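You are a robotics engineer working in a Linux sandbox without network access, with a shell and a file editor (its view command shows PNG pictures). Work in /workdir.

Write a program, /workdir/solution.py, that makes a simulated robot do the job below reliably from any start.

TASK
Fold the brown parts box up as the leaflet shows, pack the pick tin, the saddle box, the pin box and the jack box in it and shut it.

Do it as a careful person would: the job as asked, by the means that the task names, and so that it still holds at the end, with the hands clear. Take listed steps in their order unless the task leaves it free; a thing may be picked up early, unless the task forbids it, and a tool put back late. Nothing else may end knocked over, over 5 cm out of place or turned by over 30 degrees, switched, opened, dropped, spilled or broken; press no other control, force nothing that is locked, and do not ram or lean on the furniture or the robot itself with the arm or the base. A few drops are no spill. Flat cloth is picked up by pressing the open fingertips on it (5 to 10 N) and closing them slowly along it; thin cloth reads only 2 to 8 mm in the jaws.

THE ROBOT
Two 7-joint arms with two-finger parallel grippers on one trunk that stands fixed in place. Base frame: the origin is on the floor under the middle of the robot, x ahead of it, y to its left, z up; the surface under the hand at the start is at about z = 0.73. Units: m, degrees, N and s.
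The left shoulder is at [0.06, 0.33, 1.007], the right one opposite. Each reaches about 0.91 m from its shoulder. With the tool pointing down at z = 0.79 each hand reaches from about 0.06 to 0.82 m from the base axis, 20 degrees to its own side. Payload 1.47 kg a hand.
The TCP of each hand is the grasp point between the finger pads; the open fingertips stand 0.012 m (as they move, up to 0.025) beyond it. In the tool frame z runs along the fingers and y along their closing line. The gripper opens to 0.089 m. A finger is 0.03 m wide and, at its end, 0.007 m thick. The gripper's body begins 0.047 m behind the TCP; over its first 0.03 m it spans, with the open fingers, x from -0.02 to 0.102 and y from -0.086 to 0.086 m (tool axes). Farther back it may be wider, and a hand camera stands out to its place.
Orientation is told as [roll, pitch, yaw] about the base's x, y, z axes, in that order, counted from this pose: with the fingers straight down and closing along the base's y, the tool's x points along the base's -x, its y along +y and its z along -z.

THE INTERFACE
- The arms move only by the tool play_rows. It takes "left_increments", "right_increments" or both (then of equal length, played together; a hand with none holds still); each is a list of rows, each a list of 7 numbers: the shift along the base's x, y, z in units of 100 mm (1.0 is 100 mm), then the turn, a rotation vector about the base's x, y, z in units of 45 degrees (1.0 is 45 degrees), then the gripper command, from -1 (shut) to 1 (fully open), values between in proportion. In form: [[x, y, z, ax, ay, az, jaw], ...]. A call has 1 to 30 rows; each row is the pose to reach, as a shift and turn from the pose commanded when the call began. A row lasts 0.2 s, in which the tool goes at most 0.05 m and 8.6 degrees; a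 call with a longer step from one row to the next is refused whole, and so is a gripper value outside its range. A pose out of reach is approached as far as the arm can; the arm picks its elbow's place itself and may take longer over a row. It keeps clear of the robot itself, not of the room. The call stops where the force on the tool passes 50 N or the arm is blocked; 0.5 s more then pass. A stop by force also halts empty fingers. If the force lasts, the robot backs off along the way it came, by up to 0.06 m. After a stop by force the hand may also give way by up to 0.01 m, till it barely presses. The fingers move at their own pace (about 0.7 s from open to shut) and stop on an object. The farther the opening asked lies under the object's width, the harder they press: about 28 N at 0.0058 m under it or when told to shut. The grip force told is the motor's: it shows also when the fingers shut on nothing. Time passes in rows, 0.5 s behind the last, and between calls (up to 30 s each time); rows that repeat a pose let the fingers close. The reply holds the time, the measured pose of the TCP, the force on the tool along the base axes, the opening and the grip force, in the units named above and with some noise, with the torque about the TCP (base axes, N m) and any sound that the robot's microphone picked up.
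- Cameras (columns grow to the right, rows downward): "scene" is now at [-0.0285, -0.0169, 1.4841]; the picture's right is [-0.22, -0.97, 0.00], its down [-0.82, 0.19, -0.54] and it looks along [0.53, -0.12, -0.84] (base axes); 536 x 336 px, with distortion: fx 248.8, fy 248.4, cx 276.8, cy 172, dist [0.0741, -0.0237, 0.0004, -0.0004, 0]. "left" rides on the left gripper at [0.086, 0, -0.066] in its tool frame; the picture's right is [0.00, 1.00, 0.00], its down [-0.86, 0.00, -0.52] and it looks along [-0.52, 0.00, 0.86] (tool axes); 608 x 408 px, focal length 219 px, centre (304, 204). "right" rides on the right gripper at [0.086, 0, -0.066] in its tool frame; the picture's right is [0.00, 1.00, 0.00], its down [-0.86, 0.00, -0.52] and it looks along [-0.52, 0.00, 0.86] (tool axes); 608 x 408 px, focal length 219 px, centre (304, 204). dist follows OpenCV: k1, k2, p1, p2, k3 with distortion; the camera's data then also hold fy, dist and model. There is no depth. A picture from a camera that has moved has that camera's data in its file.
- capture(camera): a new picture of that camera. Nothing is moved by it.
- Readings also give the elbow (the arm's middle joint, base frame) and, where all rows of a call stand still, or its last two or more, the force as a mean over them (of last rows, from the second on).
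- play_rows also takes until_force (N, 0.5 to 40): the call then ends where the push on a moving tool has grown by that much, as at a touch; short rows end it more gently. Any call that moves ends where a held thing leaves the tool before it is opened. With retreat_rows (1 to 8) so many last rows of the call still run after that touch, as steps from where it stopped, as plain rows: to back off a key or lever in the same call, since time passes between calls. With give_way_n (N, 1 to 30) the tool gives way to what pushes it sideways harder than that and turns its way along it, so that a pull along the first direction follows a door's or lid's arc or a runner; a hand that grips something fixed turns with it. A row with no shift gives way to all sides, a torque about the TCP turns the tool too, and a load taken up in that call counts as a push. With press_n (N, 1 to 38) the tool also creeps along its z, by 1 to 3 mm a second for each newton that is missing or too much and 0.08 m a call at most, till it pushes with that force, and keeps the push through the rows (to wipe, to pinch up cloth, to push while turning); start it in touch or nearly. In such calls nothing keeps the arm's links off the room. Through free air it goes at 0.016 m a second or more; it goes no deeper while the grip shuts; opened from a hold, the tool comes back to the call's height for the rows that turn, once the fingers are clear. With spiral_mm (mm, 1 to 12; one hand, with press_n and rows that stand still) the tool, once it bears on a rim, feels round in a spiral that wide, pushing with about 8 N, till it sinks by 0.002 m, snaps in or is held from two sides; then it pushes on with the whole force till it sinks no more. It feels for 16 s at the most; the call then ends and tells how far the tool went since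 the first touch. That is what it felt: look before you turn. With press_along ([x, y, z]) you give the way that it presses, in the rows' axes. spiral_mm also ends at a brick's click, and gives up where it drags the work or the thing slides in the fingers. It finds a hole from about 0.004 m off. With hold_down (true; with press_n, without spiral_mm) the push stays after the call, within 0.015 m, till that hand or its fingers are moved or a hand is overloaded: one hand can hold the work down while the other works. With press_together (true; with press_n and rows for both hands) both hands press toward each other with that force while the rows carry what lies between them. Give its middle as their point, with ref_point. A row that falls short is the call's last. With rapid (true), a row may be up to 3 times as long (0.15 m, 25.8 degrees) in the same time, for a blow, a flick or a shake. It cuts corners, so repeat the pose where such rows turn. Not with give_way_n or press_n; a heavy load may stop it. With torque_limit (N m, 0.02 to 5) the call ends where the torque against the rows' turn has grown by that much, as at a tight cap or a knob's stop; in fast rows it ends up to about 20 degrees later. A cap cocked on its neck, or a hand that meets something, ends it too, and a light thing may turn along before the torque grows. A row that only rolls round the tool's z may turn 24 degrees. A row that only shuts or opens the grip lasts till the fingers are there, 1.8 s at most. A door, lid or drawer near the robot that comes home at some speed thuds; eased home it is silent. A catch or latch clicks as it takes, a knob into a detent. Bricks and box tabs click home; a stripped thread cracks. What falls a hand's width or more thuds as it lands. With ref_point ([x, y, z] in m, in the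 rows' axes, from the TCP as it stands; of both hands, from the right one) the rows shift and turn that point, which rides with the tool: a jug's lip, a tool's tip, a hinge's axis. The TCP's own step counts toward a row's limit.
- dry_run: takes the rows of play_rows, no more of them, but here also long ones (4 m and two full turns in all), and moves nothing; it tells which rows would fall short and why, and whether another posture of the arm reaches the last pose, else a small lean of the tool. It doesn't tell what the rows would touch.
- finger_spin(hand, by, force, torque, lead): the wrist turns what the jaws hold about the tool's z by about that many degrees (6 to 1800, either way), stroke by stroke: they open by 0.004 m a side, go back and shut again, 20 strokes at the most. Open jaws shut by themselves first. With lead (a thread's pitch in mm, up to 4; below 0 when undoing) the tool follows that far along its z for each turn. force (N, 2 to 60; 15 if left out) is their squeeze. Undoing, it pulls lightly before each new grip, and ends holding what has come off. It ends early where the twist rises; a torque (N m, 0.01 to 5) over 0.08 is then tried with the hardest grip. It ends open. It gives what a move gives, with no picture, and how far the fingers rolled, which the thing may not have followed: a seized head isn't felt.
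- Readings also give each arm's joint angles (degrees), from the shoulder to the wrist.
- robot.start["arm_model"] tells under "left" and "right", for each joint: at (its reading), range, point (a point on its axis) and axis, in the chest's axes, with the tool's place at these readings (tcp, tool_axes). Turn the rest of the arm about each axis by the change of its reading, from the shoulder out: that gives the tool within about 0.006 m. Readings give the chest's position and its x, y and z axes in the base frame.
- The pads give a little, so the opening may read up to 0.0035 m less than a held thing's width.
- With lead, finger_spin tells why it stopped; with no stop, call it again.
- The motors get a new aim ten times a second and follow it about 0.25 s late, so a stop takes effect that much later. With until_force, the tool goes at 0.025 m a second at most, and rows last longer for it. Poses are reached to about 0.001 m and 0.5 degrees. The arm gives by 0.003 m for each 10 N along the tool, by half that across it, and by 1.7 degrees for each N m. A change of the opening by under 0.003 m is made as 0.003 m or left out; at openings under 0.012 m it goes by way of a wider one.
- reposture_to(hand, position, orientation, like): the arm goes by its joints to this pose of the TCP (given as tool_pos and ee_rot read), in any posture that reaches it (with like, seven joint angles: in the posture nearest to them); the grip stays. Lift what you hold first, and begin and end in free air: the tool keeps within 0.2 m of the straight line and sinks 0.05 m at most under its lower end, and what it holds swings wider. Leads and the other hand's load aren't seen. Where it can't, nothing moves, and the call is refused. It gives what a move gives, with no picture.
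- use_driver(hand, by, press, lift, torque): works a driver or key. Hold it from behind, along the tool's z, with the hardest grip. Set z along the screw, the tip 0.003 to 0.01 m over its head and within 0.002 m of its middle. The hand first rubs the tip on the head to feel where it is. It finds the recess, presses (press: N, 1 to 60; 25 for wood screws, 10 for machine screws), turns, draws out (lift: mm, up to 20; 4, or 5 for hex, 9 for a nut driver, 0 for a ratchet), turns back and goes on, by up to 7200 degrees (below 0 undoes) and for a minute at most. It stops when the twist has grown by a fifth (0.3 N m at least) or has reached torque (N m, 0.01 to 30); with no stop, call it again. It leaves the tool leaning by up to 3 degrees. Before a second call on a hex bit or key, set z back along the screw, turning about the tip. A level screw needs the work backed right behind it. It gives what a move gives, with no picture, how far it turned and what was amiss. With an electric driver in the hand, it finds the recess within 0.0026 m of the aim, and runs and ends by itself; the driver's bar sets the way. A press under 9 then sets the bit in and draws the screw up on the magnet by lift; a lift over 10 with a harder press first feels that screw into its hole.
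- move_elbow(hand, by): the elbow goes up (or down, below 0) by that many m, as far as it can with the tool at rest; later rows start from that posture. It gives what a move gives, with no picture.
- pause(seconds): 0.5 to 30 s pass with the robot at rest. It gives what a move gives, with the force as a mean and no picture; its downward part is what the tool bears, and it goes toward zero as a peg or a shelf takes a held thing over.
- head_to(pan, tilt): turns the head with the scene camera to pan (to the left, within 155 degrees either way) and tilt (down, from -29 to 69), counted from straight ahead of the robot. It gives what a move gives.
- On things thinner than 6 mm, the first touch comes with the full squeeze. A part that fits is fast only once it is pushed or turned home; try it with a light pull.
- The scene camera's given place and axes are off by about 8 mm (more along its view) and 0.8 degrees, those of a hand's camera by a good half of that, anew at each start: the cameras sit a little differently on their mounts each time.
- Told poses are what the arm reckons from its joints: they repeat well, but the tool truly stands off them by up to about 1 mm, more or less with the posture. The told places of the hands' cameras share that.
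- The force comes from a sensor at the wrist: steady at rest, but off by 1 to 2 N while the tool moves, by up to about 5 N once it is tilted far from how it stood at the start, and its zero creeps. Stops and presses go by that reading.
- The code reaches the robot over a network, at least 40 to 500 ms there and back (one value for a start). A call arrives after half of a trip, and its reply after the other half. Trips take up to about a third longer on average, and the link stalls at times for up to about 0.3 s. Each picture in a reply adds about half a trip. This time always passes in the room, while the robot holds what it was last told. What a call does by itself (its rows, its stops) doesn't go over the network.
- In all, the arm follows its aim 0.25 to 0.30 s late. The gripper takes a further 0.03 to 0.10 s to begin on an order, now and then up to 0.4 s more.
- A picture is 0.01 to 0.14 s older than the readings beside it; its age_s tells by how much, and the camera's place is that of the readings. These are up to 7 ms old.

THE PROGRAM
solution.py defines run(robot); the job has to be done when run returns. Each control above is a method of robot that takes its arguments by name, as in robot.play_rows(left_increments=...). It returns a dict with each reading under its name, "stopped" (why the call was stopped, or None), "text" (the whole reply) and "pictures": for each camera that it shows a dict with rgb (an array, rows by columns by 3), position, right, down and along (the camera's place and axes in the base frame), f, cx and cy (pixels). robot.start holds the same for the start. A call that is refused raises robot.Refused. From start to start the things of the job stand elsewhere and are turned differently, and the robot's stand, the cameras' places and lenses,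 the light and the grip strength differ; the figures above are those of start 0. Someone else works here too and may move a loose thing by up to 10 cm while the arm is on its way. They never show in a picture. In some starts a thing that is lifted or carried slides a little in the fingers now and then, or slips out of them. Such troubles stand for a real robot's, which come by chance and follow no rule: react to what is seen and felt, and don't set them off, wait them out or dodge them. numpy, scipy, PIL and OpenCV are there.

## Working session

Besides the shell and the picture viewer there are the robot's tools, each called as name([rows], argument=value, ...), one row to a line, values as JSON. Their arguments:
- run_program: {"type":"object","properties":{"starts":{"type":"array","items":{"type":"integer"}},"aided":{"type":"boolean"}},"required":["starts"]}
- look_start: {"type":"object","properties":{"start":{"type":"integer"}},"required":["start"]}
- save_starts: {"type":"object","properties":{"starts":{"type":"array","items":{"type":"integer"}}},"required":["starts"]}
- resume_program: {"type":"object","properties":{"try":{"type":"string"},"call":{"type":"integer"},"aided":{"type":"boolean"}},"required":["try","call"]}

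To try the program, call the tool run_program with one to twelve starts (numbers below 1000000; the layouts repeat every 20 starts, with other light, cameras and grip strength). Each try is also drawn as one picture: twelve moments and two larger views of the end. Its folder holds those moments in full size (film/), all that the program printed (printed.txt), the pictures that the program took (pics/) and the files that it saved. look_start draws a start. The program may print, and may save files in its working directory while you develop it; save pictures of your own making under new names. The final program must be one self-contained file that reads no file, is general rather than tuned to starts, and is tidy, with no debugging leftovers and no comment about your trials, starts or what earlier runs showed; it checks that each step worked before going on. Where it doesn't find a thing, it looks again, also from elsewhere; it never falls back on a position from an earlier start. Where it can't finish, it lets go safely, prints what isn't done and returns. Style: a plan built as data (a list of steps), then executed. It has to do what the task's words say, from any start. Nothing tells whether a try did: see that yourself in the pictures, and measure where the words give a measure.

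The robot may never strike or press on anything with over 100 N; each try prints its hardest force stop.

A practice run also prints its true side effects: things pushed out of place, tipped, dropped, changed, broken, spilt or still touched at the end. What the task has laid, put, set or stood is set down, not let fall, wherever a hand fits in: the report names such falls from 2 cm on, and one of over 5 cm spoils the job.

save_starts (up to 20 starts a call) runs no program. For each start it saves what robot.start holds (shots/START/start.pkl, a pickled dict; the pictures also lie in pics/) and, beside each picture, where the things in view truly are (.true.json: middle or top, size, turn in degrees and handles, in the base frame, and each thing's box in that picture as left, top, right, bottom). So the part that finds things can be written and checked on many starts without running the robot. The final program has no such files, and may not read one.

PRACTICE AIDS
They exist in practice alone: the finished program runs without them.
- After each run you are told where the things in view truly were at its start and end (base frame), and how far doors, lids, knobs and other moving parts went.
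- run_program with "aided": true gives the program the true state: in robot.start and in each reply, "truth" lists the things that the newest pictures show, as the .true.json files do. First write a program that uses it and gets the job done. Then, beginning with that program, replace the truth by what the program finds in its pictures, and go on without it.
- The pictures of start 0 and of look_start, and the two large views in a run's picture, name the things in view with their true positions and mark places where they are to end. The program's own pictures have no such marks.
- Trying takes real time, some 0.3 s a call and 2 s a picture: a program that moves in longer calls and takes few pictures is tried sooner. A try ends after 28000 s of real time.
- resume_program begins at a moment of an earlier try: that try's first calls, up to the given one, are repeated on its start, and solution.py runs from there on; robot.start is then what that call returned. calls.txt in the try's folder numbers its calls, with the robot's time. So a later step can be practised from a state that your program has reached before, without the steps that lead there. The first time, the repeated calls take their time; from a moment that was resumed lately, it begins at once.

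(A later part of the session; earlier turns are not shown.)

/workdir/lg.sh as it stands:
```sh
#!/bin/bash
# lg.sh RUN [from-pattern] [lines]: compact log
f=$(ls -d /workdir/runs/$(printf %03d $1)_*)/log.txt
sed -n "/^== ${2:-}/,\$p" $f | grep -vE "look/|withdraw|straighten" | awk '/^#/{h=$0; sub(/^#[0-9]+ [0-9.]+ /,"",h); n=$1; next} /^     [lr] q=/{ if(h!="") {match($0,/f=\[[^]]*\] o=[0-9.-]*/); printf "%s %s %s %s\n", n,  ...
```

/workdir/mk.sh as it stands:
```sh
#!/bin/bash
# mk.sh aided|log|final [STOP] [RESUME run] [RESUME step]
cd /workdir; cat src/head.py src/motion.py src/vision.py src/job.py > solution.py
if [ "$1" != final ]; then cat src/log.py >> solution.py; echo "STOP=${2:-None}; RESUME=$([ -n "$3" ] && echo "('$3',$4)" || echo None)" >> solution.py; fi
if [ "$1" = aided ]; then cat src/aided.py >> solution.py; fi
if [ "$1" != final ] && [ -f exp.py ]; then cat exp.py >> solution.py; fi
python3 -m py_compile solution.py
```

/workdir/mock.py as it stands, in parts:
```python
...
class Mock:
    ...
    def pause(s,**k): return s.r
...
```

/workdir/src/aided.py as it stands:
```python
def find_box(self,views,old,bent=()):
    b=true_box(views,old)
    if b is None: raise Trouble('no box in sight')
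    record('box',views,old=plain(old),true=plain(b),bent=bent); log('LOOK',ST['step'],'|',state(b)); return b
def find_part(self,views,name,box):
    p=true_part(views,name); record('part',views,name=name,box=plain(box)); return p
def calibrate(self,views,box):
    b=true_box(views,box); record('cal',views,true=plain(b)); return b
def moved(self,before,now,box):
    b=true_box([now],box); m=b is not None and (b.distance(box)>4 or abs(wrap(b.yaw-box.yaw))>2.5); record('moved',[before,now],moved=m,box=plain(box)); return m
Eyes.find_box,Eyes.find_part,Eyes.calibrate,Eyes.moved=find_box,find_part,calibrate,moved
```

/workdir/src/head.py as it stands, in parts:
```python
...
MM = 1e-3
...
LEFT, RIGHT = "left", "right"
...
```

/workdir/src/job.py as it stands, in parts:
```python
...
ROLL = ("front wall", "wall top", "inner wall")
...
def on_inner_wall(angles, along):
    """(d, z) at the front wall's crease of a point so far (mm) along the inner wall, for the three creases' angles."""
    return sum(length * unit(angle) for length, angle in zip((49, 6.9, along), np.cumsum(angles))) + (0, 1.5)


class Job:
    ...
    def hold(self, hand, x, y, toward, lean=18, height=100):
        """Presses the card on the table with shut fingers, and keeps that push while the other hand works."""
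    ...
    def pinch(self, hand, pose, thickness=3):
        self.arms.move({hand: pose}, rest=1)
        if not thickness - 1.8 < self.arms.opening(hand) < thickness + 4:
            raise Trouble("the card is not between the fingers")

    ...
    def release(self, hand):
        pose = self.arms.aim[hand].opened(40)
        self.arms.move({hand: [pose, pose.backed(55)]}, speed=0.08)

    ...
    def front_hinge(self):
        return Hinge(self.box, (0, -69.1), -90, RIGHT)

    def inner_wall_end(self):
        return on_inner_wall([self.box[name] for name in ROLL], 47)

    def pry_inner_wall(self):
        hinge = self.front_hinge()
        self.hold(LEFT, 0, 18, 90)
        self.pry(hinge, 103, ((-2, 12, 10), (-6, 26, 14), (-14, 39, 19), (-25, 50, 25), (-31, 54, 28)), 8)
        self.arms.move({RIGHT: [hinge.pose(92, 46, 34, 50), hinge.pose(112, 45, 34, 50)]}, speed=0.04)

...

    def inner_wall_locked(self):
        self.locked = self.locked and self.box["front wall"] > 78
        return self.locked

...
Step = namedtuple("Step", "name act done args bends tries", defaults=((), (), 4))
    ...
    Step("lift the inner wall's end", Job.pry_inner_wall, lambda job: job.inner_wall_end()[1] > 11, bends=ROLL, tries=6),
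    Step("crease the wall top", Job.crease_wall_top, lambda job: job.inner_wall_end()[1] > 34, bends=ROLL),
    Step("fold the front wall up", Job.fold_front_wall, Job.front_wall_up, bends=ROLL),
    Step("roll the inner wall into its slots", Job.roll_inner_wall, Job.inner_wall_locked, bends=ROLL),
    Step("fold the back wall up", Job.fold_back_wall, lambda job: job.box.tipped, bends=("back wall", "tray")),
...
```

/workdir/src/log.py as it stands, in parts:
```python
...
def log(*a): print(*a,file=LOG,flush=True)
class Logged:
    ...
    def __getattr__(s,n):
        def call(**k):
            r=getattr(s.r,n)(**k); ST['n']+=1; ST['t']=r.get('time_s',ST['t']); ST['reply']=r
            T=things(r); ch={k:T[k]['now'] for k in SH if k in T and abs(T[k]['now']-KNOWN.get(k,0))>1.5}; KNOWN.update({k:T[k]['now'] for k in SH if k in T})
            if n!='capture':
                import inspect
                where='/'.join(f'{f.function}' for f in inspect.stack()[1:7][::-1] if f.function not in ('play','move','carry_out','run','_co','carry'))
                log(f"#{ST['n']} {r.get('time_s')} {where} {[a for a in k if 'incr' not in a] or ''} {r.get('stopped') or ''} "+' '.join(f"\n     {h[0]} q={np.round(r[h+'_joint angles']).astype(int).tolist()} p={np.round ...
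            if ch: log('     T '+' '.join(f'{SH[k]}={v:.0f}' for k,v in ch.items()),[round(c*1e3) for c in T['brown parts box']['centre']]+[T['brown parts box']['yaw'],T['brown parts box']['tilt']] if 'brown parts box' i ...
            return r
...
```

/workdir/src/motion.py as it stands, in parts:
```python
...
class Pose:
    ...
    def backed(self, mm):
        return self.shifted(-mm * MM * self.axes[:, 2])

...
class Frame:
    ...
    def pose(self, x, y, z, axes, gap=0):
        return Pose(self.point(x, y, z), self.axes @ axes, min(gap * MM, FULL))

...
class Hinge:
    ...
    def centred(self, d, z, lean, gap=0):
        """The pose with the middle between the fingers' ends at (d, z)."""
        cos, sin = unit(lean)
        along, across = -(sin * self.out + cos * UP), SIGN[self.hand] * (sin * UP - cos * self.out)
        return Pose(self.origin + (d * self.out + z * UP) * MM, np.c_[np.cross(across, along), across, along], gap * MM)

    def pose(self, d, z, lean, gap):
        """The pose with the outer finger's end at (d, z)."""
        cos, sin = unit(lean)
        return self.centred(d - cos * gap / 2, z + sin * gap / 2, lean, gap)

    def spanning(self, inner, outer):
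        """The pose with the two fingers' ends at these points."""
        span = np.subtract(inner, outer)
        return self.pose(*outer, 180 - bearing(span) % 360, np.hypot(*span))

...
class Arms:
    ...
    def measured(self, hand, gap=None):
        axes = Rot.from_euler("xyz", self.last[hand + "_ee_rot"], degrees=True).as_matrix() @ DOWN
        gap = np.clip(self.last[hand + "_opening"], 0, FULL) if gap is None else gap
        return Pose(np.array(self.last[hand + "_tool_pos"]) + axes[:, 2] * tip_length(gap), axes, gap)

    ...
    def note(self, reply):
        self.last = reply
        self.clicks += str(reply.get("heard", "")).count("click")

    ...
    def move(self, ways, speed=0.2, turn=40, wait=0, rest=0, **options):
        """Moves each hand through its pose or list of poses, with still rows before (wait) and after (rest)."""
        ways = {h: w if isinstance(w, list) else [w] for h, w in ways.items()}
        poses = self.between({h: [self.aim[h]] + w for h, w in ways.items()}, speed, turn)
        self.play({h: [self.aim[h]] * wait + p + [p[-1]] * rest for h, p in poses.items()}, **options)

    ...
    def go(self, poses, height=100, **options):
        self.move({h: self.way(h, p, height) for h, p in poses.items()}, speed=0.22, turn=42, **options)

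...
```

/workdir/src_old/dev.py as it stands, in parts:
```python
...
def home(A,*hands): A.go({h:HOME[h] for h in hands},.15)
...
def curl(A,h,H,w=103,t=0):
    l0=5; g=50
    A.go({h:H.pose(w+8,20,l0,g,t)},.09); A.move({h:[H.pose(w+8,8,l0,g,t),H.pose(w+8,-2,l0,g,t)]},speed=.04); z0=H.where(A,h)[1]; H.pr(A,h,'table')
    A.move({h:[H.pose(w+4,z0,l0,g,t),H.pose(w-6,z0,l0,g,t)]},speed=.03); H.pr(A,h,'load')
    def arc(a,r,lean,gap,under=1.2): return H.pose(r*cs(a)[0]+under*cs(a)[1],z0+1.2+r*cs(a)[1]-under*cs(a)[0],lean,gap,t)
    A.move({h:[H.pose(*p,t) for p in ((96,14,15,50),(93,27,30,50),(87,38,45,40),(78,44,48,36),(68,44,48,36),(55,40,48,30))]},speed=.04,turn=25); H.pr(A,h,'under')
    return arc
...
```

View /workdir/start0/pics/000_scene.png

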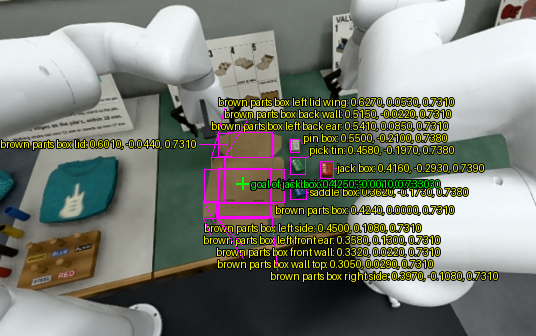

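```bash
cd /workdir && for n in 061 062 063; do echo "--- $n"; grep -n -A22 "def crease_wall_top" runs/${n}_start1/solution.py | cut -c1-190; done; ./lg.sh 62 "" 60 | grep -v hold | sed -n 1,60p
```

```text
--- 061
--- 062
--- 063
768:    def crease_wall_top(self):
769-        """Overbends that crease first, so that the wall top comes down on the ears instead of shoving them inward."""
770-        arms, hinge, (d, z) = self.arms, self.front_hinge(), self.inner_wall_end()
771-        low = np.clip(z - 22, 6, 24)
772-        way = [hinge.centred(*point, 25) for point in ((d + 32, low), (max(d - 5, 66), low), (58, max(low, 19)), (46, 24), (35, 22))]
773-        self.hold(LEFT, 0, 18, 90)
774-        arms.go({RIGHT: way[0]})
775-        arms.move({RIGHT: way[1:]}, speed=0.04)
776-        arms.pause(3)
777-        arms.move({RIGHT: [way[-2], hinge.centred(95, 30, 25)]}, speed=0.04)
778-
779-    def fold_front_wall(self):
780-        """Shut fingers push the front wall upright by the inner wall, and go on to curl that into the box."""
781-        arms, hinge = self.arms, self.front_hinge()
782-        front, top, inner = (self.box[name] for name in ROLL)
783-
784-        def behind(angles, along, lean, clear=0):
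785-            total = sum(angles)
786-            d, z = on_inner_wall(angles, along) + (1.5 + finger_reach(total + 90, lean) + clear) * unit(total - 90)
787-            return hinge.centred(d, max(z, 6), lean)
788-
789-        way = [behind((a, top + 12, inner), 30, 22) for a in np.linspace(front, 82, 5)]
790-        way += [behind((88, 96, a), 36, 15) for a in np.linspace(inner, max(inner, 62), 4)]
== lift the front wall (after call 187)
     T LS=84 LBE=77 RBE=76 [447, 18, 732, 0.0, 0]
     T LS=92 RS=92 LBE=74 RBE=69 [447, 18, 732, 0.0, 0]
#193 lift_front_wall/pry/go    r f=[0.0, 0.1, 0.4] o=50.3
#194 lift_front_wall/pry    r f=[-2.2, -0.7, 5.1] o=50.3
#195 lift_front_wall/pry    r f=[-0.1, -0.2, 0.4] o=50.3
#196 lift_front_wall/pry ['press_n', 'press_along']   r f=[0.9, -1.0, 1.8] o=50.0
     T WT=74 IW=13 [447, 19, 732, -1.0, 0]
#197 lift_front_wall    r f=[0.7, 1.6, 1.3] o=41.5
     T WT=36 IW=1 [447, 19, 732, -1.0, 0]
#198 lift_front_wall    r f=[1.0, 1.5, 2.2] o=29.6
     T WT=27 IW=-1 [447, 19, 732, -1.0, 0]
#199 lift_front_wall    r f=[-0.1, -1.9, 0.8] o=24.1
     T RS=90 FW=6 WT=111 IW=8 BW=6 [447, 20, 738, -1.0, 6]
#200 lift_front_wall    r f=[0.5, 1.8, 1.3] o=26.9
     T FW=1 WT=56 IW=2 BW=1 [447, 19, 733, -1.0, 1]
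     T LS=88 RS=88 LBE=68 RBE=67 [445, 19, 732, 0.0, 0]
LOOK lift the front wall | (445,19,-0) LS=88 LBE=68 WT=56 RS=88 RBE=67
== fold the front wall up (after call 206)
     T LS=92 RS=92 RBE=62 [445, 19, 732, 0.0, 0]
#212 fold_front_wall/go    r f=[0.1, 0.7, 1.3] o=0.0
#213 fold_front_wall    r f=[-0.1, 0.8, 1.0] o=0.0
#214 fold_front_wall    r f=[0.3, 0.7, 0.7] o=0.0
#215 <module>/fold_front_wall/pause ['seconds']   l f=[-0.2, 0.8, 27.2] o=90.4
#216 fold_front_wall    r f=[0.0, 1.2, 1.1] o=0.0
     T LS=88 RS=88 LBE=63 [444, 19, 732, 0.0, 0]
LOOK fold the front wall up | (444,19,-0) LBE=63 RBE=62
     T LS=92 RS=91 LBE=61 RBE=56 [444, 19, 731, 0.0, 0]
     T RBE=54 [444, 19, 732, 0.0, 0]
#228 fold_front_wall/go    r f=[0.3, 1.0, 1.5] o=0.0
#229 fold_front_wall    r f=[0.0, 0.9, 0.9] o=0.0
#230 fold_front_wall    r f=[0.0, 0.8, 0.8] o=0.0
#231 <module>/fold_front_wall/pause ['seconds']   l f=[-2.1, 3.1, 28.3] o=90.1
#232 fold_front_wall    r f=[-0.5, 0.7, 1.1] o=0.0
     T LS=88 RS=88 RBE=60 [443, 19, 732, 0.0, 0]
LOOK fold the front wall up | (443,19,-0) 
     T LS=92 RS=91 LBE=59 RBE=55 [444, 18, 732, 0.0, 0]
#245 fold_front_wall/go    r f=[0.6, 1.0, 1.0] o=0.0
#246 fold_front_wall    r f=[0.0, 1.0, 1.1] o=0.0
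     T LS=87 RS=86 WT=58 BW=9 [444, 19, 743, 0.0, 9]
#247 fold_front_wall    r f=[0.0, 0.5, 1.1] o=0.0
#248 <module>/fold_front_wall/pause ['seconds']   l f=[-0.9, 6.2, 28.6] o=89.1
#249 fold_front_wall    r f=[0.0, 0.9, 0.9] o=0.0
     T RS=88 LBE=61 RBE=60 BW=-0 [444, 18, 732, 0.0, 0]
```

```bash
cd /workdir && ./lg.sh 63 "crease" 40 | grep -v hold | sed -n 1,24p
python3 - <<'E'
import re
s=open('src/job.py').read()
a=s.index('    def crease_wall_top(self):'); b=s.index('    def inner_wall_locked')
new='''    def on_end(self, angles, gap=0):
        """The right hand's fingers along both faces of the inner wall, for these angles of the three creases."""
        return self.front_hinge().centred(*on_inner_wall(angles, 24), 90 - sum(angles), gap)

    def bend_wall_top(self):
        arms, hinge = self.arms, self.front_hinge()
        self.hold(LEFT, 0, 18, 90)
        arms.go({RIGHT: hinge.pose(114, 5, 38, 30)}, 80)
        arms.move({RIGHT: [hinge.pose(*p) for p in ((94, 5, 38, 30), (76, 24, 42, 26), (65, 40, 38, 24))]}, speed=0.05)
        self.pinch(RIGHT, self.on_end((19, 27, 6)))
        arms.move({RIGHT: [self.on_end(a) for a in ((12, 45, 10), (8, 66, 16))]}, speed=0.04, turn=25, rest=8, carrying=True)
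        arms.move({RIGHT: self.on_end((5, 48, 6))}, speed=0.04, turn=25, carrying=True)
        self.release(RIGHT)

    def crease_wall_top(self):
        """Overbends this crease first: the wall top must come down on the ears, and later drop the tabs into their slots."""
        arms, hinge, (d, z) = self.arms, self.front_hinge(), self.inner_wall_end()
        low = np.clip(z - 22, 6, 24)
        way = [hinge.centred(*point, 25) for point in ((d + 32, low), (max(d - 5, 66), low), (58, max(low, 19)), (46, 24), (39, 23))]
        self.hold(LEFT, 0, 18, 90)
        arms.go({RIGHT: way[0]})
        arms.move({RIGHT: way[1:]}, speed=0.04)
        arms.pause(3)
        arms.move({RIGHT: [way[-2], hinge.centred(95, 30, 25)]}, speed=0.03)

    def raise_front_wall(self):
        """Draws the front wall up by the inner wall, far enough for a fingertip to get under it."""
        arms, (front, top, inner) = self.arms, (self.box[name] for name in ROLL)
        self.hold(LEFT, 0, 18, 90)
        arms.go({RIGHT: self.on_end((front, top, inner), 36).backed(50)})
        arms.move({RIGHT: self.on_end((front, top, inner), 36)}, speed=0.08)
        self.pinch(RIGHT, self.on_end((front, top, inner)))
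        way = [self.on_end((a, min(top, 98 - a), 2)) for a in np.linspace(front, 64, 6)[1:]]
        arms.move({RIGHT: way}, speed=0.04, turn=25, rest=8, carrying=True)
        arms.move({RIGHT: way[-2:1:-1]}, speed=0.04, turn=25, carrying=True)
        self.release(RIGHT)

    def roll_inner_wall(self):
        """One finger stands the front wall up, the other curls the inner wall down and squeezes its tabs home."""
        arms, hinge = self.arms, self.front_hinge()
        self.hold(LEFT, 0, 18, 90)
        arms.go({RIGHT: hinge.pose(70, 30, 50, 80)}, 130)
        arms.move({RIGHT: [hinge.pose(*p) for p in ((60, 8, 50, 80), (40, 9, 50, 80), (30, 26, 50, 80))]}, speed=0.05)
        way = [hinge.pose(*p) for p in ((16, 33, 50, 80), (2, 36, 50, 80), (2, 34, 48, 58))]
        way += [hinge.spanning(*p) for p in (((-43, 53), (2, 22)), ((-41, 32), (1, 17)), ((-28, 18), (1, 15)),
                                             ((-16, 15), (1, 15)), ((-9, 15), (1.5, 15)), ((-4, 15), (-3, 15)))]
        clicks = arms.clicks
        for p in way: arms.move({RIGHT: p}, speed=0.03, turn=20)
        for lean in (0, 6, -4, 10, -4, 12, -6, 0):
            middle = (arms.measured(RIGHT).tip - hinge.origin) @ hinge.out / MM
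            self.locked = arms.clicks >= clicks + 2
            arms.move({RIGHT: hinge.centred(middle, 15, 0 if self.locked else lean)}, turn=15, rest=2)
            if self.locked:
                break
        self.release(RIGHT)

'''
s=s[:a]+new+s[b:]
a=s.index('    Step("crease the wall top"'); b=s.index('    Step("roll the inner')
s=s[:a]+'''    Step("bend the wall top", Job.bend_wall_top, lambda job: job.inner_wall_end()[1] > 28, bends=ROLL),
    Step("crease the wall top", Job.crease_wall_top, lambda job: job.box["wall top"] + job.box["inner wall"] > 54, bends=ROLL, tries=2),
    Step("raise the front wall", Job.raise_front_wall, lambda job: job.box["front wall"] > 17, bends=ROLL),
'''+s[b:]
s=s.replace('Job.inner_wall_locked, bends=ROLL)','Job.inner_wall_locked, bends=ROLL, tries=1)')
open('src/job.py','w').write(s)
E
./mk.sh aided 16 059_start1 11
```

```text
== crease the wall top (after call 237)
#243 crease_wall_top/go    r f=[0.2, 0.9, 1.2] o=0.0
#244 crease_wall_top    r f=[0.7, -4.0, 2.9] o=0.0
     T LFE=82 RFE=82 FW=8 WT=121 IW=9 [442, 23, 731, -1.0, 0]
#245 <module>/crease_wall_top/pause ['seconds']   l f=[-2.6, 1.7, 28.6] o=0.0
#246 crease_wall_top    r f=[0.1, 1.1, 1.3] o=0.0
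     T LFE=76 RFE=76 FW=1 WT=68 IW=4 [442, 23, 731, -1.0, 0]
LOOK crease the wall top | (438,25,-1) WT=68
== fold the front wall up (after call 253)
#259 fold_front_wall/go    r f=[0.5, 0.9, 1.2] o=0.0
#260 fold_front_wall    r f=[-0.3, 0.6, 0.7] o=0.0
#261 fold_front_wall    r f=[-0.2, 0.3, 0.8] o=0.0
#262 <module>/fold_front_wall/pause ['seconds']   l f=[-1.1, -0.2, 27.4] o=0.0
#263 fold_front_wall    r f=[0.2, 0.8, 0.9] o=0.0
LOOK fold the front wall up | (436,26,-1) 
#275 fold_front_wall/go    r f=[0.4, 1.0, 1.3] o=0.0
#276 fold_front_wall    r f=[0.2, 0.7, 1.0] o=0.0
#277 fold_front_wall    r f=[0.2, 0.9, 0.9] o=0.0
#278 <module>/fold_front_wall/pause ['seconds']   l f=[-0.7, 0.2, 27.5] o=0.0
#279 fold_front_wall    r f=[0.0, 0.6, 0.6] o=0.0
LOOK fold the front wall up | (435,28,-1) 
#291 fold_front_wall/go    r f=[0.1, 1.1, 1.2] o=0.0
#292 fold_front_wall    r f=[-0.2, 0.3, 0.1] o=0.0
#293 fold_front_wall    r f=[0.2, 0.9, 0.8] o=0.0
```

resume_program(try="059_start1", call=183, aided=true)

```text
start 1: the program ran to its end; ended at 480 s after 68 calls; force stops 0; side effects: none; picture: runs/070_start1/film.png
truly, at the start (base frame, m): brown parts box middle [0.481, 0.037, 0.732], turned -60.0 degrees; pick tin middle [0.571, -0.25, 0.738], turned -93.0 degrees; brown parts box inside top [0.483, 0.038, 0.733], turned -60.0 degrees; saddle box middle [0.619, -0.321, 0.738], turned -168.0 degrees; pin box middle [0.548, -0.131, 0.738], turned 57.0 degrees; jack box middle [0.715, -0.15, 0.739], turned 170.0 degrees; brown parts box left side middle [0.425, 0.133, 0.732], turned to -0.0 degrees (shut 90.0, open 0.0); brown parts box left back ear middle [0.506, 0.18, 0.732], turned to -0.0 degrees (shut 90.0, open 0.0); thumb nut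 middle [0.608, -0.622, 0.896], turned -90.0 degrees; brown parts box left front ear middle [0.343, 0.085, 0.732], turned to -0.0 degrees (shut 90.0, open 0.0); brown parts box back wall middle [0.562, 0.084, 0.732], turned to -0.1 degrees (shut 90.0, open 0.0); brown parts box front wall middle [0.4, -0.01, 0.732], turned to -0.0 degrees (shut 90.0, open 0.0); thumb nut middle [0.664, -0.622, 0.896], turned -90.0 degrees; brown parts box wall top middle [0.376, -0.025, 0.732], turned to 0.0 degrees (shut 90.0, open 0.0); brown parts box left lid wing middle [0.59, 0.217, 0.731], turned to 0.0 degrees (shut 90.0, open 0.0); brown parts box inner wall middle [0.353, -0.038, 0.732], turned to 0.0 degrees (shut 90.0, open 0.0)
truly, at the end (base frame, m): brown parts box middle [0.439, 0.026, 0.731], turned 0.0 degrees; pick tin middle [0.471, -0.344, 0.738], turned -90.0 degrees; brown parts box inside top [0.439, 0.027, 0.733], turned 0.0 degrees; saddle box middle [0.619, -0.321, 0.738], turned -168.0 degrees; pin box middle [0.381, -0.346, 0.738], turned 90.0 degrees; jack box middle [0.381, -0.435, 0.739], turned 180.0 degrees; brown parts box inner wall middle [0.438, -0.113, 0.769], turned to 1.3 degrees (shut 90.0, open 0.0); brown parts box right front ear middle [0.501, -0.047, 0.76], turned to 76.4 degrees (shut 90.0, open 0.0); brown parts box wall top middle [0.439, -0.092, 0.751], turned to 18.1 degrees (shut 90.0, open 0.0); brown parts box lid flap middle [0.44, 0.292, 0.732], turned to -0.0 degrees (shut 90.0, open 0.0); brown parts box front wall middle [0.439, -0.067, 0.74], turned to 21.0 degrees (shut 90.0, open 0.0); brown parts box right lid wing middle [0.54, 0.21, 0.732], turned to 0.3 degrees (shut 90.0, open 0.0); brown parts box left front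 ear middle [0.377, -0.047, 0.76], turned to 76.4 degrees (shut 90.0, open 0.0); brown parts box lid middle [0.44, 0.208, 0.732], turned to -0.0 degrees (shut 90.0, open 0.0); folded teal t-shirt middle [0.633, 0.483, 0.761], turned -89.0 degrees; brown parts box right side middle [0.529, 0.025, 0.756], turned to 81.2 degrees (shut 90.0, open 0.0)
truly, parts that move: brown parts box left side turns from 90 (shut) to 0 (open) degrees: -0 at the start, -0 to 83.7 on the way, 81.1 at the end; brown parts box left back ear turns from 90 (shut) to 0 (open) degrees: -0 at the start, -0 to 77 on the way, 76.9 at the end; brown parts box left front ear turns from 90 (shut) to 0 (open) degrees: -0 at the start, -0 to 77.7 on the way, 76.4 at the end; brown parts box back wall turns from 90 (shut) to 0 (open) degrees: -0.1 at the start, -0.1 to 0.2 on the way, 0 at the end; brown parts box front wall turns from 90 (shut) to 0 (open) degrees: -0 at the start, -0 to 42.3 on the way, 21 at the end; brown parts box wall top turns from 90 (shut) to 0 (open) degrees: 0 at the start, 0 to 36.5 on the way, 18.1 at the end; brown parts box left lid wing turns from 90 (shut) to 0 (open) degrees: 0 at the start, 0 to 0 on the way, 0 at the end; brown parts box inner wall turns from 90 (shut) to 0 (open) degrees: 0 at the start, -1.6 to 10.9 on the way, 1.3 at the end
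FAILED crease the wall top
sim 478 calls 251
```

```bash
cd /workdir && ./lg.sh 70 lift 200 | grep -v hold
```

```text
== lift the inner wall's end (after call 187)
     T LS=84 LBE=77 RBE=76 [447, 18, 732, 0.0, 0]
#193 pry_inner_wall/pry/go    r f=[-0.1, 0.8, 0.4] o=50.3
#194 pry_inner_wall/pry    r f=[-1.6, -0.5, 5.4] o=50.7
#195 pry_inner_wall/pry    r f=[-2.2, -2.8, 6.3] o=51.3
#196 pry_inner_wall/pry ['press_n', 'press_along']   r f=[0.4, 1.2, 1.3] o=50.3
     T WT=11 IW=-2 [449, 18, 731, 0.0, 0]
#197 pry_inner_wall    r f=[0.1, 1.6, 1.1] o=50.3
LOOK lift the inner wall's end | (445,20,-0) WT=11
#209 pry_inner_wall/pry/go    r f=[0.1, 0.4, 0.3] o=50.0
#210 pry_inner_wall/pry    r f=[-0.8, -0.4, 4.2] o=50.3
#211 pry_inner_wall/pry    r f=[-0.2, -1.1, 2.5] o=50.3
#212 pry_inner_wall/pry ['press_n', 'press_along']   r f=[-0.6, -3.1, 1.9] o=50.7
     T FW=24 WT=35 IW=11 [446, 19, 731, 0.0, 0]
#213 pry_inner_wall    r f=[0.4, 1.7, 1.1] o=50.0
     T FW=8 WT=16 IW=1 [447, 19, 731, 0.0, 0]
LOOK lift the inner wall's end | (443,21,-1) FW=7 WT=16
== bend the wall top (after call 220)
== crease the wall top (after call 220)
#226 crease_wall_top/go    r f=[0.2, 1.4, 1.0] o=0.0
#227 crease_wall_top    r f=[-3.6, -16.0, 14.0] o=0.0
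     T LS=82 RS=82 RFE=78 FW=42 WT=36 IW=3 [445, 21, 731, 0.0, 0]
#228 <module>/crease_wall_top/pause ['seconds']   l f=[-0.3, 3.4, 27.8] o=0.0
#229 crease_wall_top    r f=[0.0, 1.3, 1.3] o=0.0
     T FW=21 WT=18 IW=1 [445, 22, 731, 0.0, 0]
LOOK crease the wall top | (441,23,-1) FW=20
#242 crease_wall_top/go    r f=[0.1, 0.7, 1.6] o=0.0
#243 crease_wall_top    r f=[-3.3, -14.0, 13.2] o=0.0
     T FW=42 WT=35 IW=4 [443, 24, 731, 0.0, 0]
#244 <module>/crease_wall_top/pause ['seconds']   l f=[0.3, 3.1, 27.5] o=0.0
#245 crease_wall_top    r f=[0.0, 1.2, 0.8] o=0.0
     T FW=22 WT=18 IW=1 [443, 24, 731, 0.0, 0]
LOOK crease the wall top | (439,26,-0) LS=81 RS=81
```

```bash
cd /workdir && python3 - <<'E'
s=open('src/job.py').read()
s=s.replace('Job.bend_wall_top, lambda job: job.inner_wall_end()[1] > 28,','Job.bend_wall_top, lambda job: job.curl() > 29,')
s=s.replace('lambda job: job.box["wall top"] + job.box["inner wall"] > 54','lambda job: job.curl() > 54')
s=s.replace('''    def pry_inner_wall(self):''','''    def curl(self):
        """The angle between the front wall and the inner wall."""
        return self.box["wall top"] + self.box["inner wall"]

    def pry_inner_wall(self):''')
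open('src/job.py','w').write(s)
E
./mk.sh aided 16 059_start1 11
```

```text
(no output)
```

resume_program(try="059_start1", call=183, aided=true)

```text
start 1: the program ran to its end; ended at 538 s after 103 calls; force stops 0; side effects: none; picture: runs/071_start1/film.png
truly, at the start (base frame, m): brown parts box middle [0.481, 0.037, 0.732], turned -60.0 degrees; pick tin middle [0.571, -0.25, 0.738], turned -93.0 degrees; brown parts box inside top [0.483, 0.038, 0.733], turned -60.0 degrees; saddle box middle [0.619, -0.321, 0.738], turned -168.0 degrees; pin box middle [0.548, -0.131, 0.738], turned 57.0 degrees; jack box middle [0.715, -0.15, 0.739], turned 170.0 degrees; brown parts box left side middle [0.425, 0.133, 0.732], turned to -0.0 degrees (shut 90.0, open 0.0); brown parts box left back ear middle [0.506, 0.18, 0.732], turned to -0.0 degrees (shut 90.0, open 0.0); thumb nut middle [0.608, -0.622, 0.896], turned -90.0 degrees; brown parts box left front ear middle [0.343, 0.085, 0.732], turned to -0.0 degrees (shut 90.0, open 0.0); brown parts box back wall middle [0.562, 0.084, 0.732], turned to -0.1 degrees (shut 90.0, open 0.0); brown parts box front wall middle [0.4, -0.01, 0.732], turned to -0.0 degrees (shut 90.0, open 0.0); thumb nut middle [0.664, -0.622, 0.896], turned -90.0 degrees; brown parts box wall top middle [0.376, -0.025, 0.732], turned to 0.0 degrees (shut 90.0, open 0.0); brown parts box left lid wing middle [0.59, 0.217, 0.731], turned to 0.0 degrees (shut 90.0, open 0.0); brown parts box inner wall middle [0.353, -0.038, 0.732], turned to 0.0 degrees (shut 90.0, open 0.0)
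truly, at the end (base frame, m): brown parts box middle [0.437, 0.026, 0.731], turned -1.0 degrees; pick tin middle [0.471, -0.344, 0.738], turned -90.0 degrees; brown parts box inside top [0.437, 0.028, 0.733], turned -1.0 degrees; saddle box middle [0.619, -0.321, 0.738], turned -168.0 degrees; pin box middle [0.381, -0.346, 0.738], turned 90.0 degrees; jack box middle [0.381, -0.435, 0.739], turned 180.0 degrees; brown parts box wall top middle [0.436, -0.04, 0.781], turned to 80.4 degrees (shut 90.0, open 0.0); brown parts box lid flap middle [0.441, 0.293, 0.732], turned to -0.0 degrees (shut 90.0, open 0.0); brown parts box front wall middle [0.436, -0.043, 0.756], turned to 89.5 degrees (shut 90.0, open 0.0); brown parts box inner wall middle [0.436, -0.036, 0.757], turned to 98.6 degrees (shut 90.0, open 0.0); brown parts box right lid wing middle [0.54, 0.21, 0.732], turned to 0.3 degrees (shut 90.0, open 0.0); brown parts box lid middle [0.439, 0.209, 0.732], turned to -0.0 degrees (shut 90.0, open 0.0); folded teal t-shirt middle [0.633, 0.483, 0.761], turned -89.0 degrees; brown parts box right side middle [0.523, 0.025, 0.756], turned to 89.7 degrees (shut 90.0, open 0.0); folded teal t-shirt middle [0.636, 0.487, 0.74], turned -91.0 degrees; slide stand middle [0.393, 0.5, 0.759], turned -90.0 degrees
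truly, parts that move: brown parts box left side turns from 90 (shut) to 0 (open) degrees: -0 at the start, -0 to 90.2 on the way, 89.7 at the end; brown parts box left back ear turns from 90 (shut) to 0 (open) degrees: -0 at the start, -0 to 77 on the way, 76.8 at the end; brown parts box left front ear turns from 90 (shut) to 0 (open) degrees: -0 at the start, -0 to 95.7 on the way, 89.6 at the end; brown parts box back wall turns from 90 (shut) to 0 (open) degrees: -0.1 at the start, -0.1 to 0.2 on the way, 0 at the end; brown parts box front wall turns from 90 (shut) to 0 (open) degrees: -0 at the start, -0 to 90.6 on the way, 89.5 at the end; brown parts box wall top turns from 90 (shut) to 0 (open) degrees: 0 at the start, 0 to 107 on the way, 80.4 at the end; brown parts box left lid wing turns from 90 (shut) to 0 (open) degrees: 0 at the start, 0 to 0 on the way, 0 at the end; brown parts box inner wall turns from 90 (shut) to 0 (open) degrees: 0 at the start, -1 to 107 on the way, 98.6 at the end
FAILED roll the inner wall into its slots
sim 537 calls 286
```

```bash
cd /workdir && ./lg.sh 71 lift 200 | grep -v hold
```

```text
== lift the inner wall's end (after call 187)
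     T LS=84 LBE=77 RBE=76 [447, 18, 732, 0.0, 0]
#193 pry_inner_wall/pry/go    r f=[0.0, 0.4, 0.8] o=50.3
#194 pry_inner_wall/pry    r f=[-1.2, -0.7, 6.1] o=50.7
#195 pry_inner_wall/pry    r f=[-0.9, -2.6, 5.7] o=51.3
#196 pry_inner_wall/pry ['press_n', 'press_along']   r f=[-0.1, -4.1, 3.2] o=51.3
     T FW=8 WT=37 IW=15 [448, 18, 731, 0.0, 0]
#197 pry_inner_wall    r f=[0.3, 1.4, 1.4] o=50.3
     T FW=0 WT=13 IW=-1 [448, 18, 731, 0.0, 0]
LOOK lift the inner wall's end | (445,20,-0) WT=13
== bend the wall top (after call 203)
#209 bend_wall_top/go    r f=[0.2, 1.0, 1.8] o=29.9
#210 bend_wall_top    r f=[-0.4, -2.3, 0.7] o=25.2
     T FW=18 WT=29 IW=7 [446, 19, 731, -1.0, 0]
#211 bend_wall_top/pinch    r f=[1.1, 2.1, 1.7] o=3.1
     T FW=20 WT=26 [446, 19, 731, -1.0, 0]
#212 bend_wall_top    r f=[-0.2, -2.3, 2.7] o=2.7
     T FW=10 WT=63 IW=17 [446, 19, 731, -1.0, 0]
#213 bend_wall_top    r f=[1.1, -1.3, 2.1] o=2.7
     T FW=7 WT=45 IW=7 [446, 19, 731, -1.0, 0]
#214 bend_wall_top/release    r f=[0.3, 1.3, 1.3] o=40.1
     T WT=32 IW=5 [446, 19, 731, -1.0, 0]
LOOK bend the wall top | (442,22,-1) FW=6 WT=32 IW=5
== crease the wall top (after call 221)
#227 crease_wall_top/go    r f=[0.5, 0.7, 1.7] o=0.0
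#228 crease_wall_top    r f=[-1.9, -9.8, 4.7] o=0.0
     T FW=20 WT=105 IW=9 [444, 21, 731, -1.0, 0]
#229 <module>/crease_wall_top/pause ['seconds']   l f=[-0.3, 1.5, 27.8] o=0.0
     T WT=107 [444, 22, 731, 0.0, 0]
#230 crease_wall_top    r f=[0.2, 1.0, 1.2] o=0.0
     T FW=7 WT=60 IW=6 [444, 22, 731, 0.0, 0]
LOOK crease the wall top | (441,23,-0) WT=60
== raise the front wall (after call 237)
#243 raise_front_wall/go    r f=[0.2, 0.7, 1.3] o=36.0
#244 raise_front_wall    r f=[0.4, 1.0, 1.1] o=36.0
#245 raise_front_wall/pinch    r f=[-1.8, 0.5, 0.9] o=2.7
#246 raise_front_wall    r f=[-1.5, -2.8, -2.1] o=3.1
     T LS=80 RS=80 LFE=82 RFE=82 FW=60 WT=41 IW=0 [443, 23, 731, 0.0, 0]
#247 raise_front_wall    r f=[-0.1, -0.1, -1.8] o=2.7
     T LFE=76 RFE=76 FW=40 WT=57 IW=4 [443, 23, 731, 0.0, 0]
#248 raise_front_wall/release    r f=[-0.3, 0.0, -0.5] o=40.1
     T FW=29 [443, 23, 731, 0.0, 0]
LOOK raise the front wall | (439,25,-1) LS=80 FW=29 WT=57 RS=80
== roll the inner wall into its slots (after call 254)
#260 roll_inner_wall/go    r f=[0.7, 2.3, 1.8] o=80.2
#261 roll_inner_wall    r f=[0.5, 1.0, 0.1] o=80.2
     T FW=40 [441, 23, 731, -1.0, 0]
#262 roll_inner_wall    r f=[-0.3, -2.4, 1.8] o=81.3
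     T LS=78 RS=78 LFE=81 RFE=81 FW=61 [441, 23, 731, -1.0, 0]
#263 roll_inner_wall    r f=[0.9, -2.1, 1.6] o=81.3
     T LFE=91 RFE=91 FW=82 WT=55 [441, 23, 731, -1.0, 0]
#264 roll_inner_wall    r f=[1.4, -0.7, 3.2] o=58.5
     T LFE=96 RFE=96 FW=86 [441, 23, 731, -1.0, 0]
#265 roll_inner_wall    r f=[0.5, 0.2, 3.1] o=55.8
     T LS=87 RS=87 WT=81 IW=10 [441, 23, 731, -1.0, 0]
#266 roll_inner_wall    r f=[-1.2, -3.4, 7.3] o=44.9
     T LS=90 RS=90 LFE=90 RFE=90 WT=98 IW=18 [441, 23, 731, -1.0, 0]
#267 roll_inner_wall    r f=[-2.5, -4.9, 8.9] o=28.9
     T IW=48 [441, 24, 731, -1.0, 0]
#268 roll_inner_wall    r f=[-2.0, -2.1, 5.8] o=21.1
     T IW=61 [441, 24, 731, -1.0, 0]
#269 roll_inner_wall    r f=[1.4, 3.6, 3.3] o=20.4
     T WT=94 IW=67 [441, 24, 731, -1.0, 0]
#270 roll_inner_wall    r f=[1.5, 3.8, 4.1] o=20.4
#271 roll_inner_wall    r f=[-2.2, -2.0, 7.7] o=20.4
#272 roll_inner_wall    r f=[-3.4, -3.5, 11.3] o=18.0
     T WT=85 IW=79 [441, 24, 731, -1.0, 0]
#273 roll_inner_wall    r f=[-1.7, -4.1, 7.6] o=19.0
     T FW=90 WT=80 IW=85 [441, 24, 731, -1.0, 0]
#274 roll_inner_wall    r f=[-1.3, -4.4, 12.6] o=13.3
     T WT=71 IW=103 [441, 24, 731, -1.0, 0]
#275 roll_inner_wall    r f=[-2.3, -3.5, 5.7] o=12.9
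     T WT=68 IW=107 [441, 24, 731, -1.0, 0]
#276 roll_inner_wall    r f=[1.8, 5.1, 4.7] o=15.0
     T WT=66 [441, 24, 731, -1.0, 0]
#277 roll_inner_wall    r f=[0.0, -7.5, 4.3] o=11.2
     T WT=74 [441, 24, 731, -1.0, 0]
#278 roll_inner_wall    r f=[2.7, 2.1, 2.9] o=9.2
#279 roll_inner_wall/release    r f=[0.2, 0.5, -0.1] o=40.5
     T WT=80 IW=99 [441, 24, 731, -1.0, 0]
LOOK roll the inner wall into its slots | (437,26,-1) LS=90 LFE=90 FW=90 WT=80 IW=99 RS=90 RFE=90
```

```bash
cd /workdir && grep -n -B2 -i "click" runs/071_start1/log.txt | cut -c1-260; sed -n '/^#269/,/^#280/p' runs/071_start1/log.txt | grep " r q" | cut -c1-200
```

```text
     r q=[49, 20, -11, 127, 8, 33, 32] p=[438.6, -37.4, 772.9] f=[1.4, 3.6, 3.3] o=20.4 
     r q=[49, 20, -11, 127, 8, 32, 32] p=[438.3, -37.7, 773.2] f=[1.5, 3.8, 4.1] o=20.4 
     r q=[49, 20, -12, 127, 8, 33, 32] p=[438.3, -37.7, 773.3] f=[-2.2, -2.0, 7.7] o=20.4 
     r q=[45, 19, -8, 130, 15, 29, 25] p=[438.5, -40.5, 773.4] f=[-3.4, -3.5, 11.3] o=18.0 
     r q=[51, 22, -13, 125, 5, 36, 36] p=[438.7, -36.6, 772.9] f=[-1.7, -4.1, 7.6] o=19.0 
     r q=[42, 18, -6, 132, 19, 27, 20] p=[438.7, -43.9, 773.0] f=[-1.3, -4.4, 12.6] o=13.3 
     r q=[51, 21, -12, 125, 4, 35, 36] p=[438.6, -39.7, 772.5] f=[-2.3, -3.5, 5.7] o=12.9 
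     r q=[39, 18, -3, 132, 23, 25, 16] p=[438.9, -44.0, 772.1] f=[1.8, 5.1, 4.7] o=15.0 
     r q=[51, 22, -13, 124, 2, 38, 38] p=[438.8, -40.6, 770.8] f=[0.0, -7.5, 4.3] o=11.2 
     r q=[48, 20, -10, 127, 7, 33, 33] p=[438.7, -42.0, 770.7] f=[2.7, 2.1, 2.9] o=9.2 
     r q=[49, 13, -12, 126, 4, 41, 35] p=[437.9, -42.7, 823.9] f=[0.2, 0.5, -0.1] o=40.5 
```

```bash
cd /workdir && sed -n '/^#277/,$p' runs/071_start1/log.txt | cut -c1-220 | head -30; grep -il click runs/*/log.txt runs/*/printed.txt runs/*/calls.txt 2>/dev/null; grep -i -h -B3 click runs/039*/printed.txt | cut -c1-300 | head -20; tail -12 runs/071_start1/calls.txt | cut -c1-200
```

```text
#277 523.4 roll_inner_wall   
     r q=[51, 22, -13, 124, 2, 38, 38] p=[438.8, -40.6, 770.8] f=[0.0, -7.5, 4.3] o=11.2 
     T WT=74 [441, 24, 731, -1.0, 0]
#278 525.0 roll_inner_wall   
     r q=[48, 20, -10, 127, 7, 33, 33] p=[438.7, -42.0, 770.7] f=[2.7, 2.1, 2.9] o=9.2 
#279 528.2 roll_inner_wall/release   
     r q=[49, 13, -12, 126, 4, 41, 35] p=[437.9, -42.7, 823.9] f=[0.2, 0.5, -0.1] o=40.5 
     T WT=80 IW=99 [441, 24, 731, -1.0, 0]
#280 529.7 look/withdraw   
     l q=[28, 13, 6, 136, 34, 25, 92] p=[433.5, 54.2, 793.7] f=[0.5, 0.5, 0.2] o=0.0 
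#281 533.6 look/withdraw/go   
     l q=[14, -2, -23, 119, 21, 68, -18] p=[509.6, 333.0, 972.4] f=[0.5, 0.1, -0.1] o=0.0 
     r q=[36, -2, -23, 120, 22, 59, 1] p=[509.3, -163.4, 972.0] f=[-0.3, 0.8, 0.9] o=0.0 
#282 535.2 <module>/look/straighten ['hand', 'position', 'orientation', 'like']  
     l q=[14, -2, -23, 119, 20, 68, -18] p=[509.6, 332.9, 972.7] f=[0.3, 0.2, 0.3] o=0.0 
#283 536.6 <module>/look/straighten ['hand', 'position', 'orientation', 'like']  
     r q=[36, -2, -23, 120, 22, 59, 1] p=[509.3, -163.6, 973.0] f=[0.1, 0.8, 0.9] o=0.0 
LOOK roll the inner wall into its slots | (437,26,-1) LS=90 LFE=90 FW=90 WT=80 IW=99 RS=90 RFE=90
runs/039_start0/printed.txt
 [459, 15, 732, 0, 0] WT=72 IW=99
10  [-0.3 16.   2. ] [0.3 6.9 1.7] 12.3 
 [459, 15, 734, 0, 2] WT=70 IW=109
-4  [-0.5 17.4  1.6] [ 2.9  6.3 -1.6] 10.0 ['click, click']
--
chest position: [-0.0002, -0.0001, 1.0072]
chest axes: [[1.0, 0.0, 0.0001], [0.0, 1.0, 0.0001], [-0.0001, -0.0001, 1.0]]
head pan, tilt: [-13.0, 57.2]
heard: click, click
275 518.1 s play_rows
276 520.5 s play_rows
277 523.4 s play_rows
278 525.0 s play_rows
279 528.2 s play_rows
280 529.7 s play_rows
281 533.6 s play_rows
282 535.2 s reposture_to
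283 536.6 s reposture_to
284 536.9 s capture
285 537.4 s capture
286 537.8 s capture
```

```bash
cd /workdir && grep -n -i "heard\|click" runs/039_start0/solution.py | cut -c1-220; grep -h "{'" runs/0[56]*/log.txt runs/07*/log.txt | grep -o "{'[^:]*" | sort | uniq -c
```

```text
335:        if 'click' in A.last['text']: print(A.last['text'])
    261 {'stops so far'
```

```bash
cd /workdir && python3 - <<'E'
s=open('src/motion.py').read()
s=s.replace('''self.clicks += str(reply.get("heard", "")).count("click")''','''self.clicks += "".join(re.findall(r"heard:.*", reply["text"])).count("click")''')
open('src/motion.py','w').write(s)
s=open('src/log.py').read()
s=s.replace("            if ch: log(","            if 'heard' in r.get('text',''): log('     HEARD',re.findall(r'heard:.*',r['text']),n)\n            if ch: log(")
open('src/log.py','w').write(s)
s=open('src/job.py').read()
s=s.replace('''((-41, 32), (1, 17)), ((-28, 18), (1, 15)),
                                             ((-16, 15), (1, 15)), ((-9, 15), (1.5, 15)), ((-4, 15), (-3, 15)))]''','''((-41, 32), (1, 17)), ((-30, 16), (1, 10)),
                                             ((-23, 6), (1.5, 6)), ((-12, 6), (1.5, 6)), ((-4, 6), (-3, 6)))]''')
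s=s.replace("hinge.centred(middle, 15, 0 if","hinge.centred(middle, 6, 0 if")
open('src/job.py','w').write(s)
E
./mk.sh aided 16 071_start1 15; grep "^==" runs/071_start1/log.txt | tail -2
```

```text
== raise the front wall (after call 237)
== roll the inner wall into its slots (after call 254)
```

```bash
cd /workdir
./mk.sh aided "" 059_start1 11; tail -1 solution.py | cut -c1-100; grep -n "^STOP" solution.py
```

```text
Eyes.find_box,Eyes.find_part,Eyes.calibrate,Eyes.moved=find_box,find_part,calibrate,moved
1091:STOP=None; RESUME=('059_start1',11)
```

resume_program(try="059_start1", call=183, aided=true)

```text
start 1: the program ran to its end; ended at 954 s after 326 calls; force stops 2, the hardest at 50 N; side effects: none; picture: runs/072_start1/film.png
truly, at the start (base frame, m): brown parts box middle [0.481, 0.037, 0.732], turned -60.0 degrees; pick tin middle [0.571, -0.25, 0.738], turned -93.0 degrees; brown parts box inside top [0.483, 0.038, 0.733], turned -60.0 degrees; saddle box middle [0.619, -0.321, 0.738], turned -168.0 degrees; pin box middle [0.548, -0.131, 0.738], turned 57.0 degrees; jack box middle [0.715, -0.15, 0.739], turned 170.0 degrees; brown parts box left side middle [0.425, 0.133, 0.732], turned to -0.0 degrees (shut 90.0, open 0.0); brown parts box left back ear middle [0.506, 0.18, 0.732], turned to -0.0 degrees (shut 90.0, open 0.0); thumb nut middle [0.608, -0.622, 0.896], turned -90.0 degrees; brown parts box left front ear middle [0.343, 0.085, 0.732], turned to -0.0 degrees (shut 90.0, open 0.0); brown parts box back wall middle [0.562, 0.084, 0.732], turned to -0.1 degrees (shut 90.0, open 0.0); brown parts box front wall middle [0.4, -0.01, 0.732], turned to -0.0 degrees (shut 90.0, open 0.0); thumb nut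 middle [0.664, -0.622, 0.896], turned -90.0 degrees; brown parts box wall top middle [0.376, -0.025, 0.732], turned to 0.0 degrees (shut 90.0, open 0.0); brown parts box left lid wing middle [0.59, 0.217, 0.731], turned to 0.0 degrees (shut 90.0, open 0.0); brown parts box inner wall middle [0.353, -0.038, 0.732], turned to 0.0 degrees (shut 90.0, open 0.0)
truly, at the end (base frame, m): brown parts box wall top middle [0.448, -0.099, 0.781], turned to 80.8 degrees (shut 90.0, open 0.0); brown parts box front wall middle [0.448, -0.102, 0.756], turned to 89.5 degrees (shut 90.0, open 0.0); brown parts box inner wall middle [0.449, -0.095, 0.757], turned to 98.3 degrees (shut 90.0, open 0.0); brown parts box lid flap middle [0.449, -0.091, 0.758], turned to 88.1 degrees (shut 90.0, open 0.0); brown parts box lid middle [0.449, -0.027, 0.779], turned to 92.0 degrees (shut 90.0, open 0.0); brown parts box right lid wing middle [0.53, -0.03, 0.761], turned to 91.3 degrees (shut 90.0, open 0.0); brown parts box right side middle [0.536, -0.033, 0.756], turned to 89.3 degrees (shut 90.0, open 0.0); folded teal t-shirt middle [0.633, 0.483, 0.761], turned -89.0 degrees; brown parts box left side middle [0.362, -0.032, 0.756], turned to 89.3 degrees (shut 90.0, open 0.0); brown parts box back wall middle [0.449, 0.037, 0.756], turned to 89.2 degrees (shut 90.0, open 0.0); folded teal t-shirt middle [0.636, 0.487, 0.74], turned -91.0 degrees; slide stand middle [0.393, 0.5, 0.759], turned -90.0 degrees; thumb nut middle [0.608, -0.622, 0.896], turned -90.0 degrees; brass slide middle [0.509, 0.645, 0.76], turned -90.0 degrees; guitar slide middle [0.566, 0.645, 0.76], turned -90.0 degrees; leaflet middle [0.917, -0.144, 0.863], turned -77.0 degrees
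truly, parts that move: brown parts box left side turns from 90 (shut) to 0 (open) degrees: -0 at the start, -0 to 90.1 on the way, 89.3 at the end; brown parts box left back ear turns from 90 (shut) to 0 (open) degrees: -0 at the start, -0 to 90 on the way, 89.5 at the end; brown parts box left front ear turns from 90 (shut) to 0 (open) degrees: -0 at the start, -0 to 94.8 on the way, 89.6 at the end; brown parts box back wall turns from 90 (shut) to 0 (open) degrees: -0.1 at the start, -0.1 to 90.5 on the way, 89.2 at the end; brown parts box front wall turns from 90 (shut) to 0 (open) degrees: -0 at the start, -0 to 90.5 on the way, 89.5 at the end; brown parts box wall top turns from 90 (shut) to 0 (open) degrees: 0 at the start, 0 to 102.4 on the way, 80.8 at the end; brown parts box left lid wing turns from 90 (shut) to 0 (open) degrees: 0 at the start, 0 to 149.4 on the way, 87.8 at the end; brown parts box inner wall turns from 90 (shut) to 0 (open) degrees: 0 at the start, -1.5 to 108.7 on the way, 98.3 at the end
turn the wings to the hands: stopped in row 16 (left hand): the force on the tool passed its limit at 50 N (the readings are from after the stop) (hand on the other arm); the commanded pose is now the measured one
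turn the wings to the hands: stopped in row 5 (right hand): the force on the tool passed its limit at 50 N (the readings are from after the stop) (hand on the other arm); the commanded pose is now the measured one
pack the pin box: stopped in row 1 (right hand): the held thing left the tool; the commanded pose is now the measured one
pack the jack box: stopped in row 5 (right hand): the held thing left the tool; the commanded pose is now the measured one
sim 953 calls 509
```

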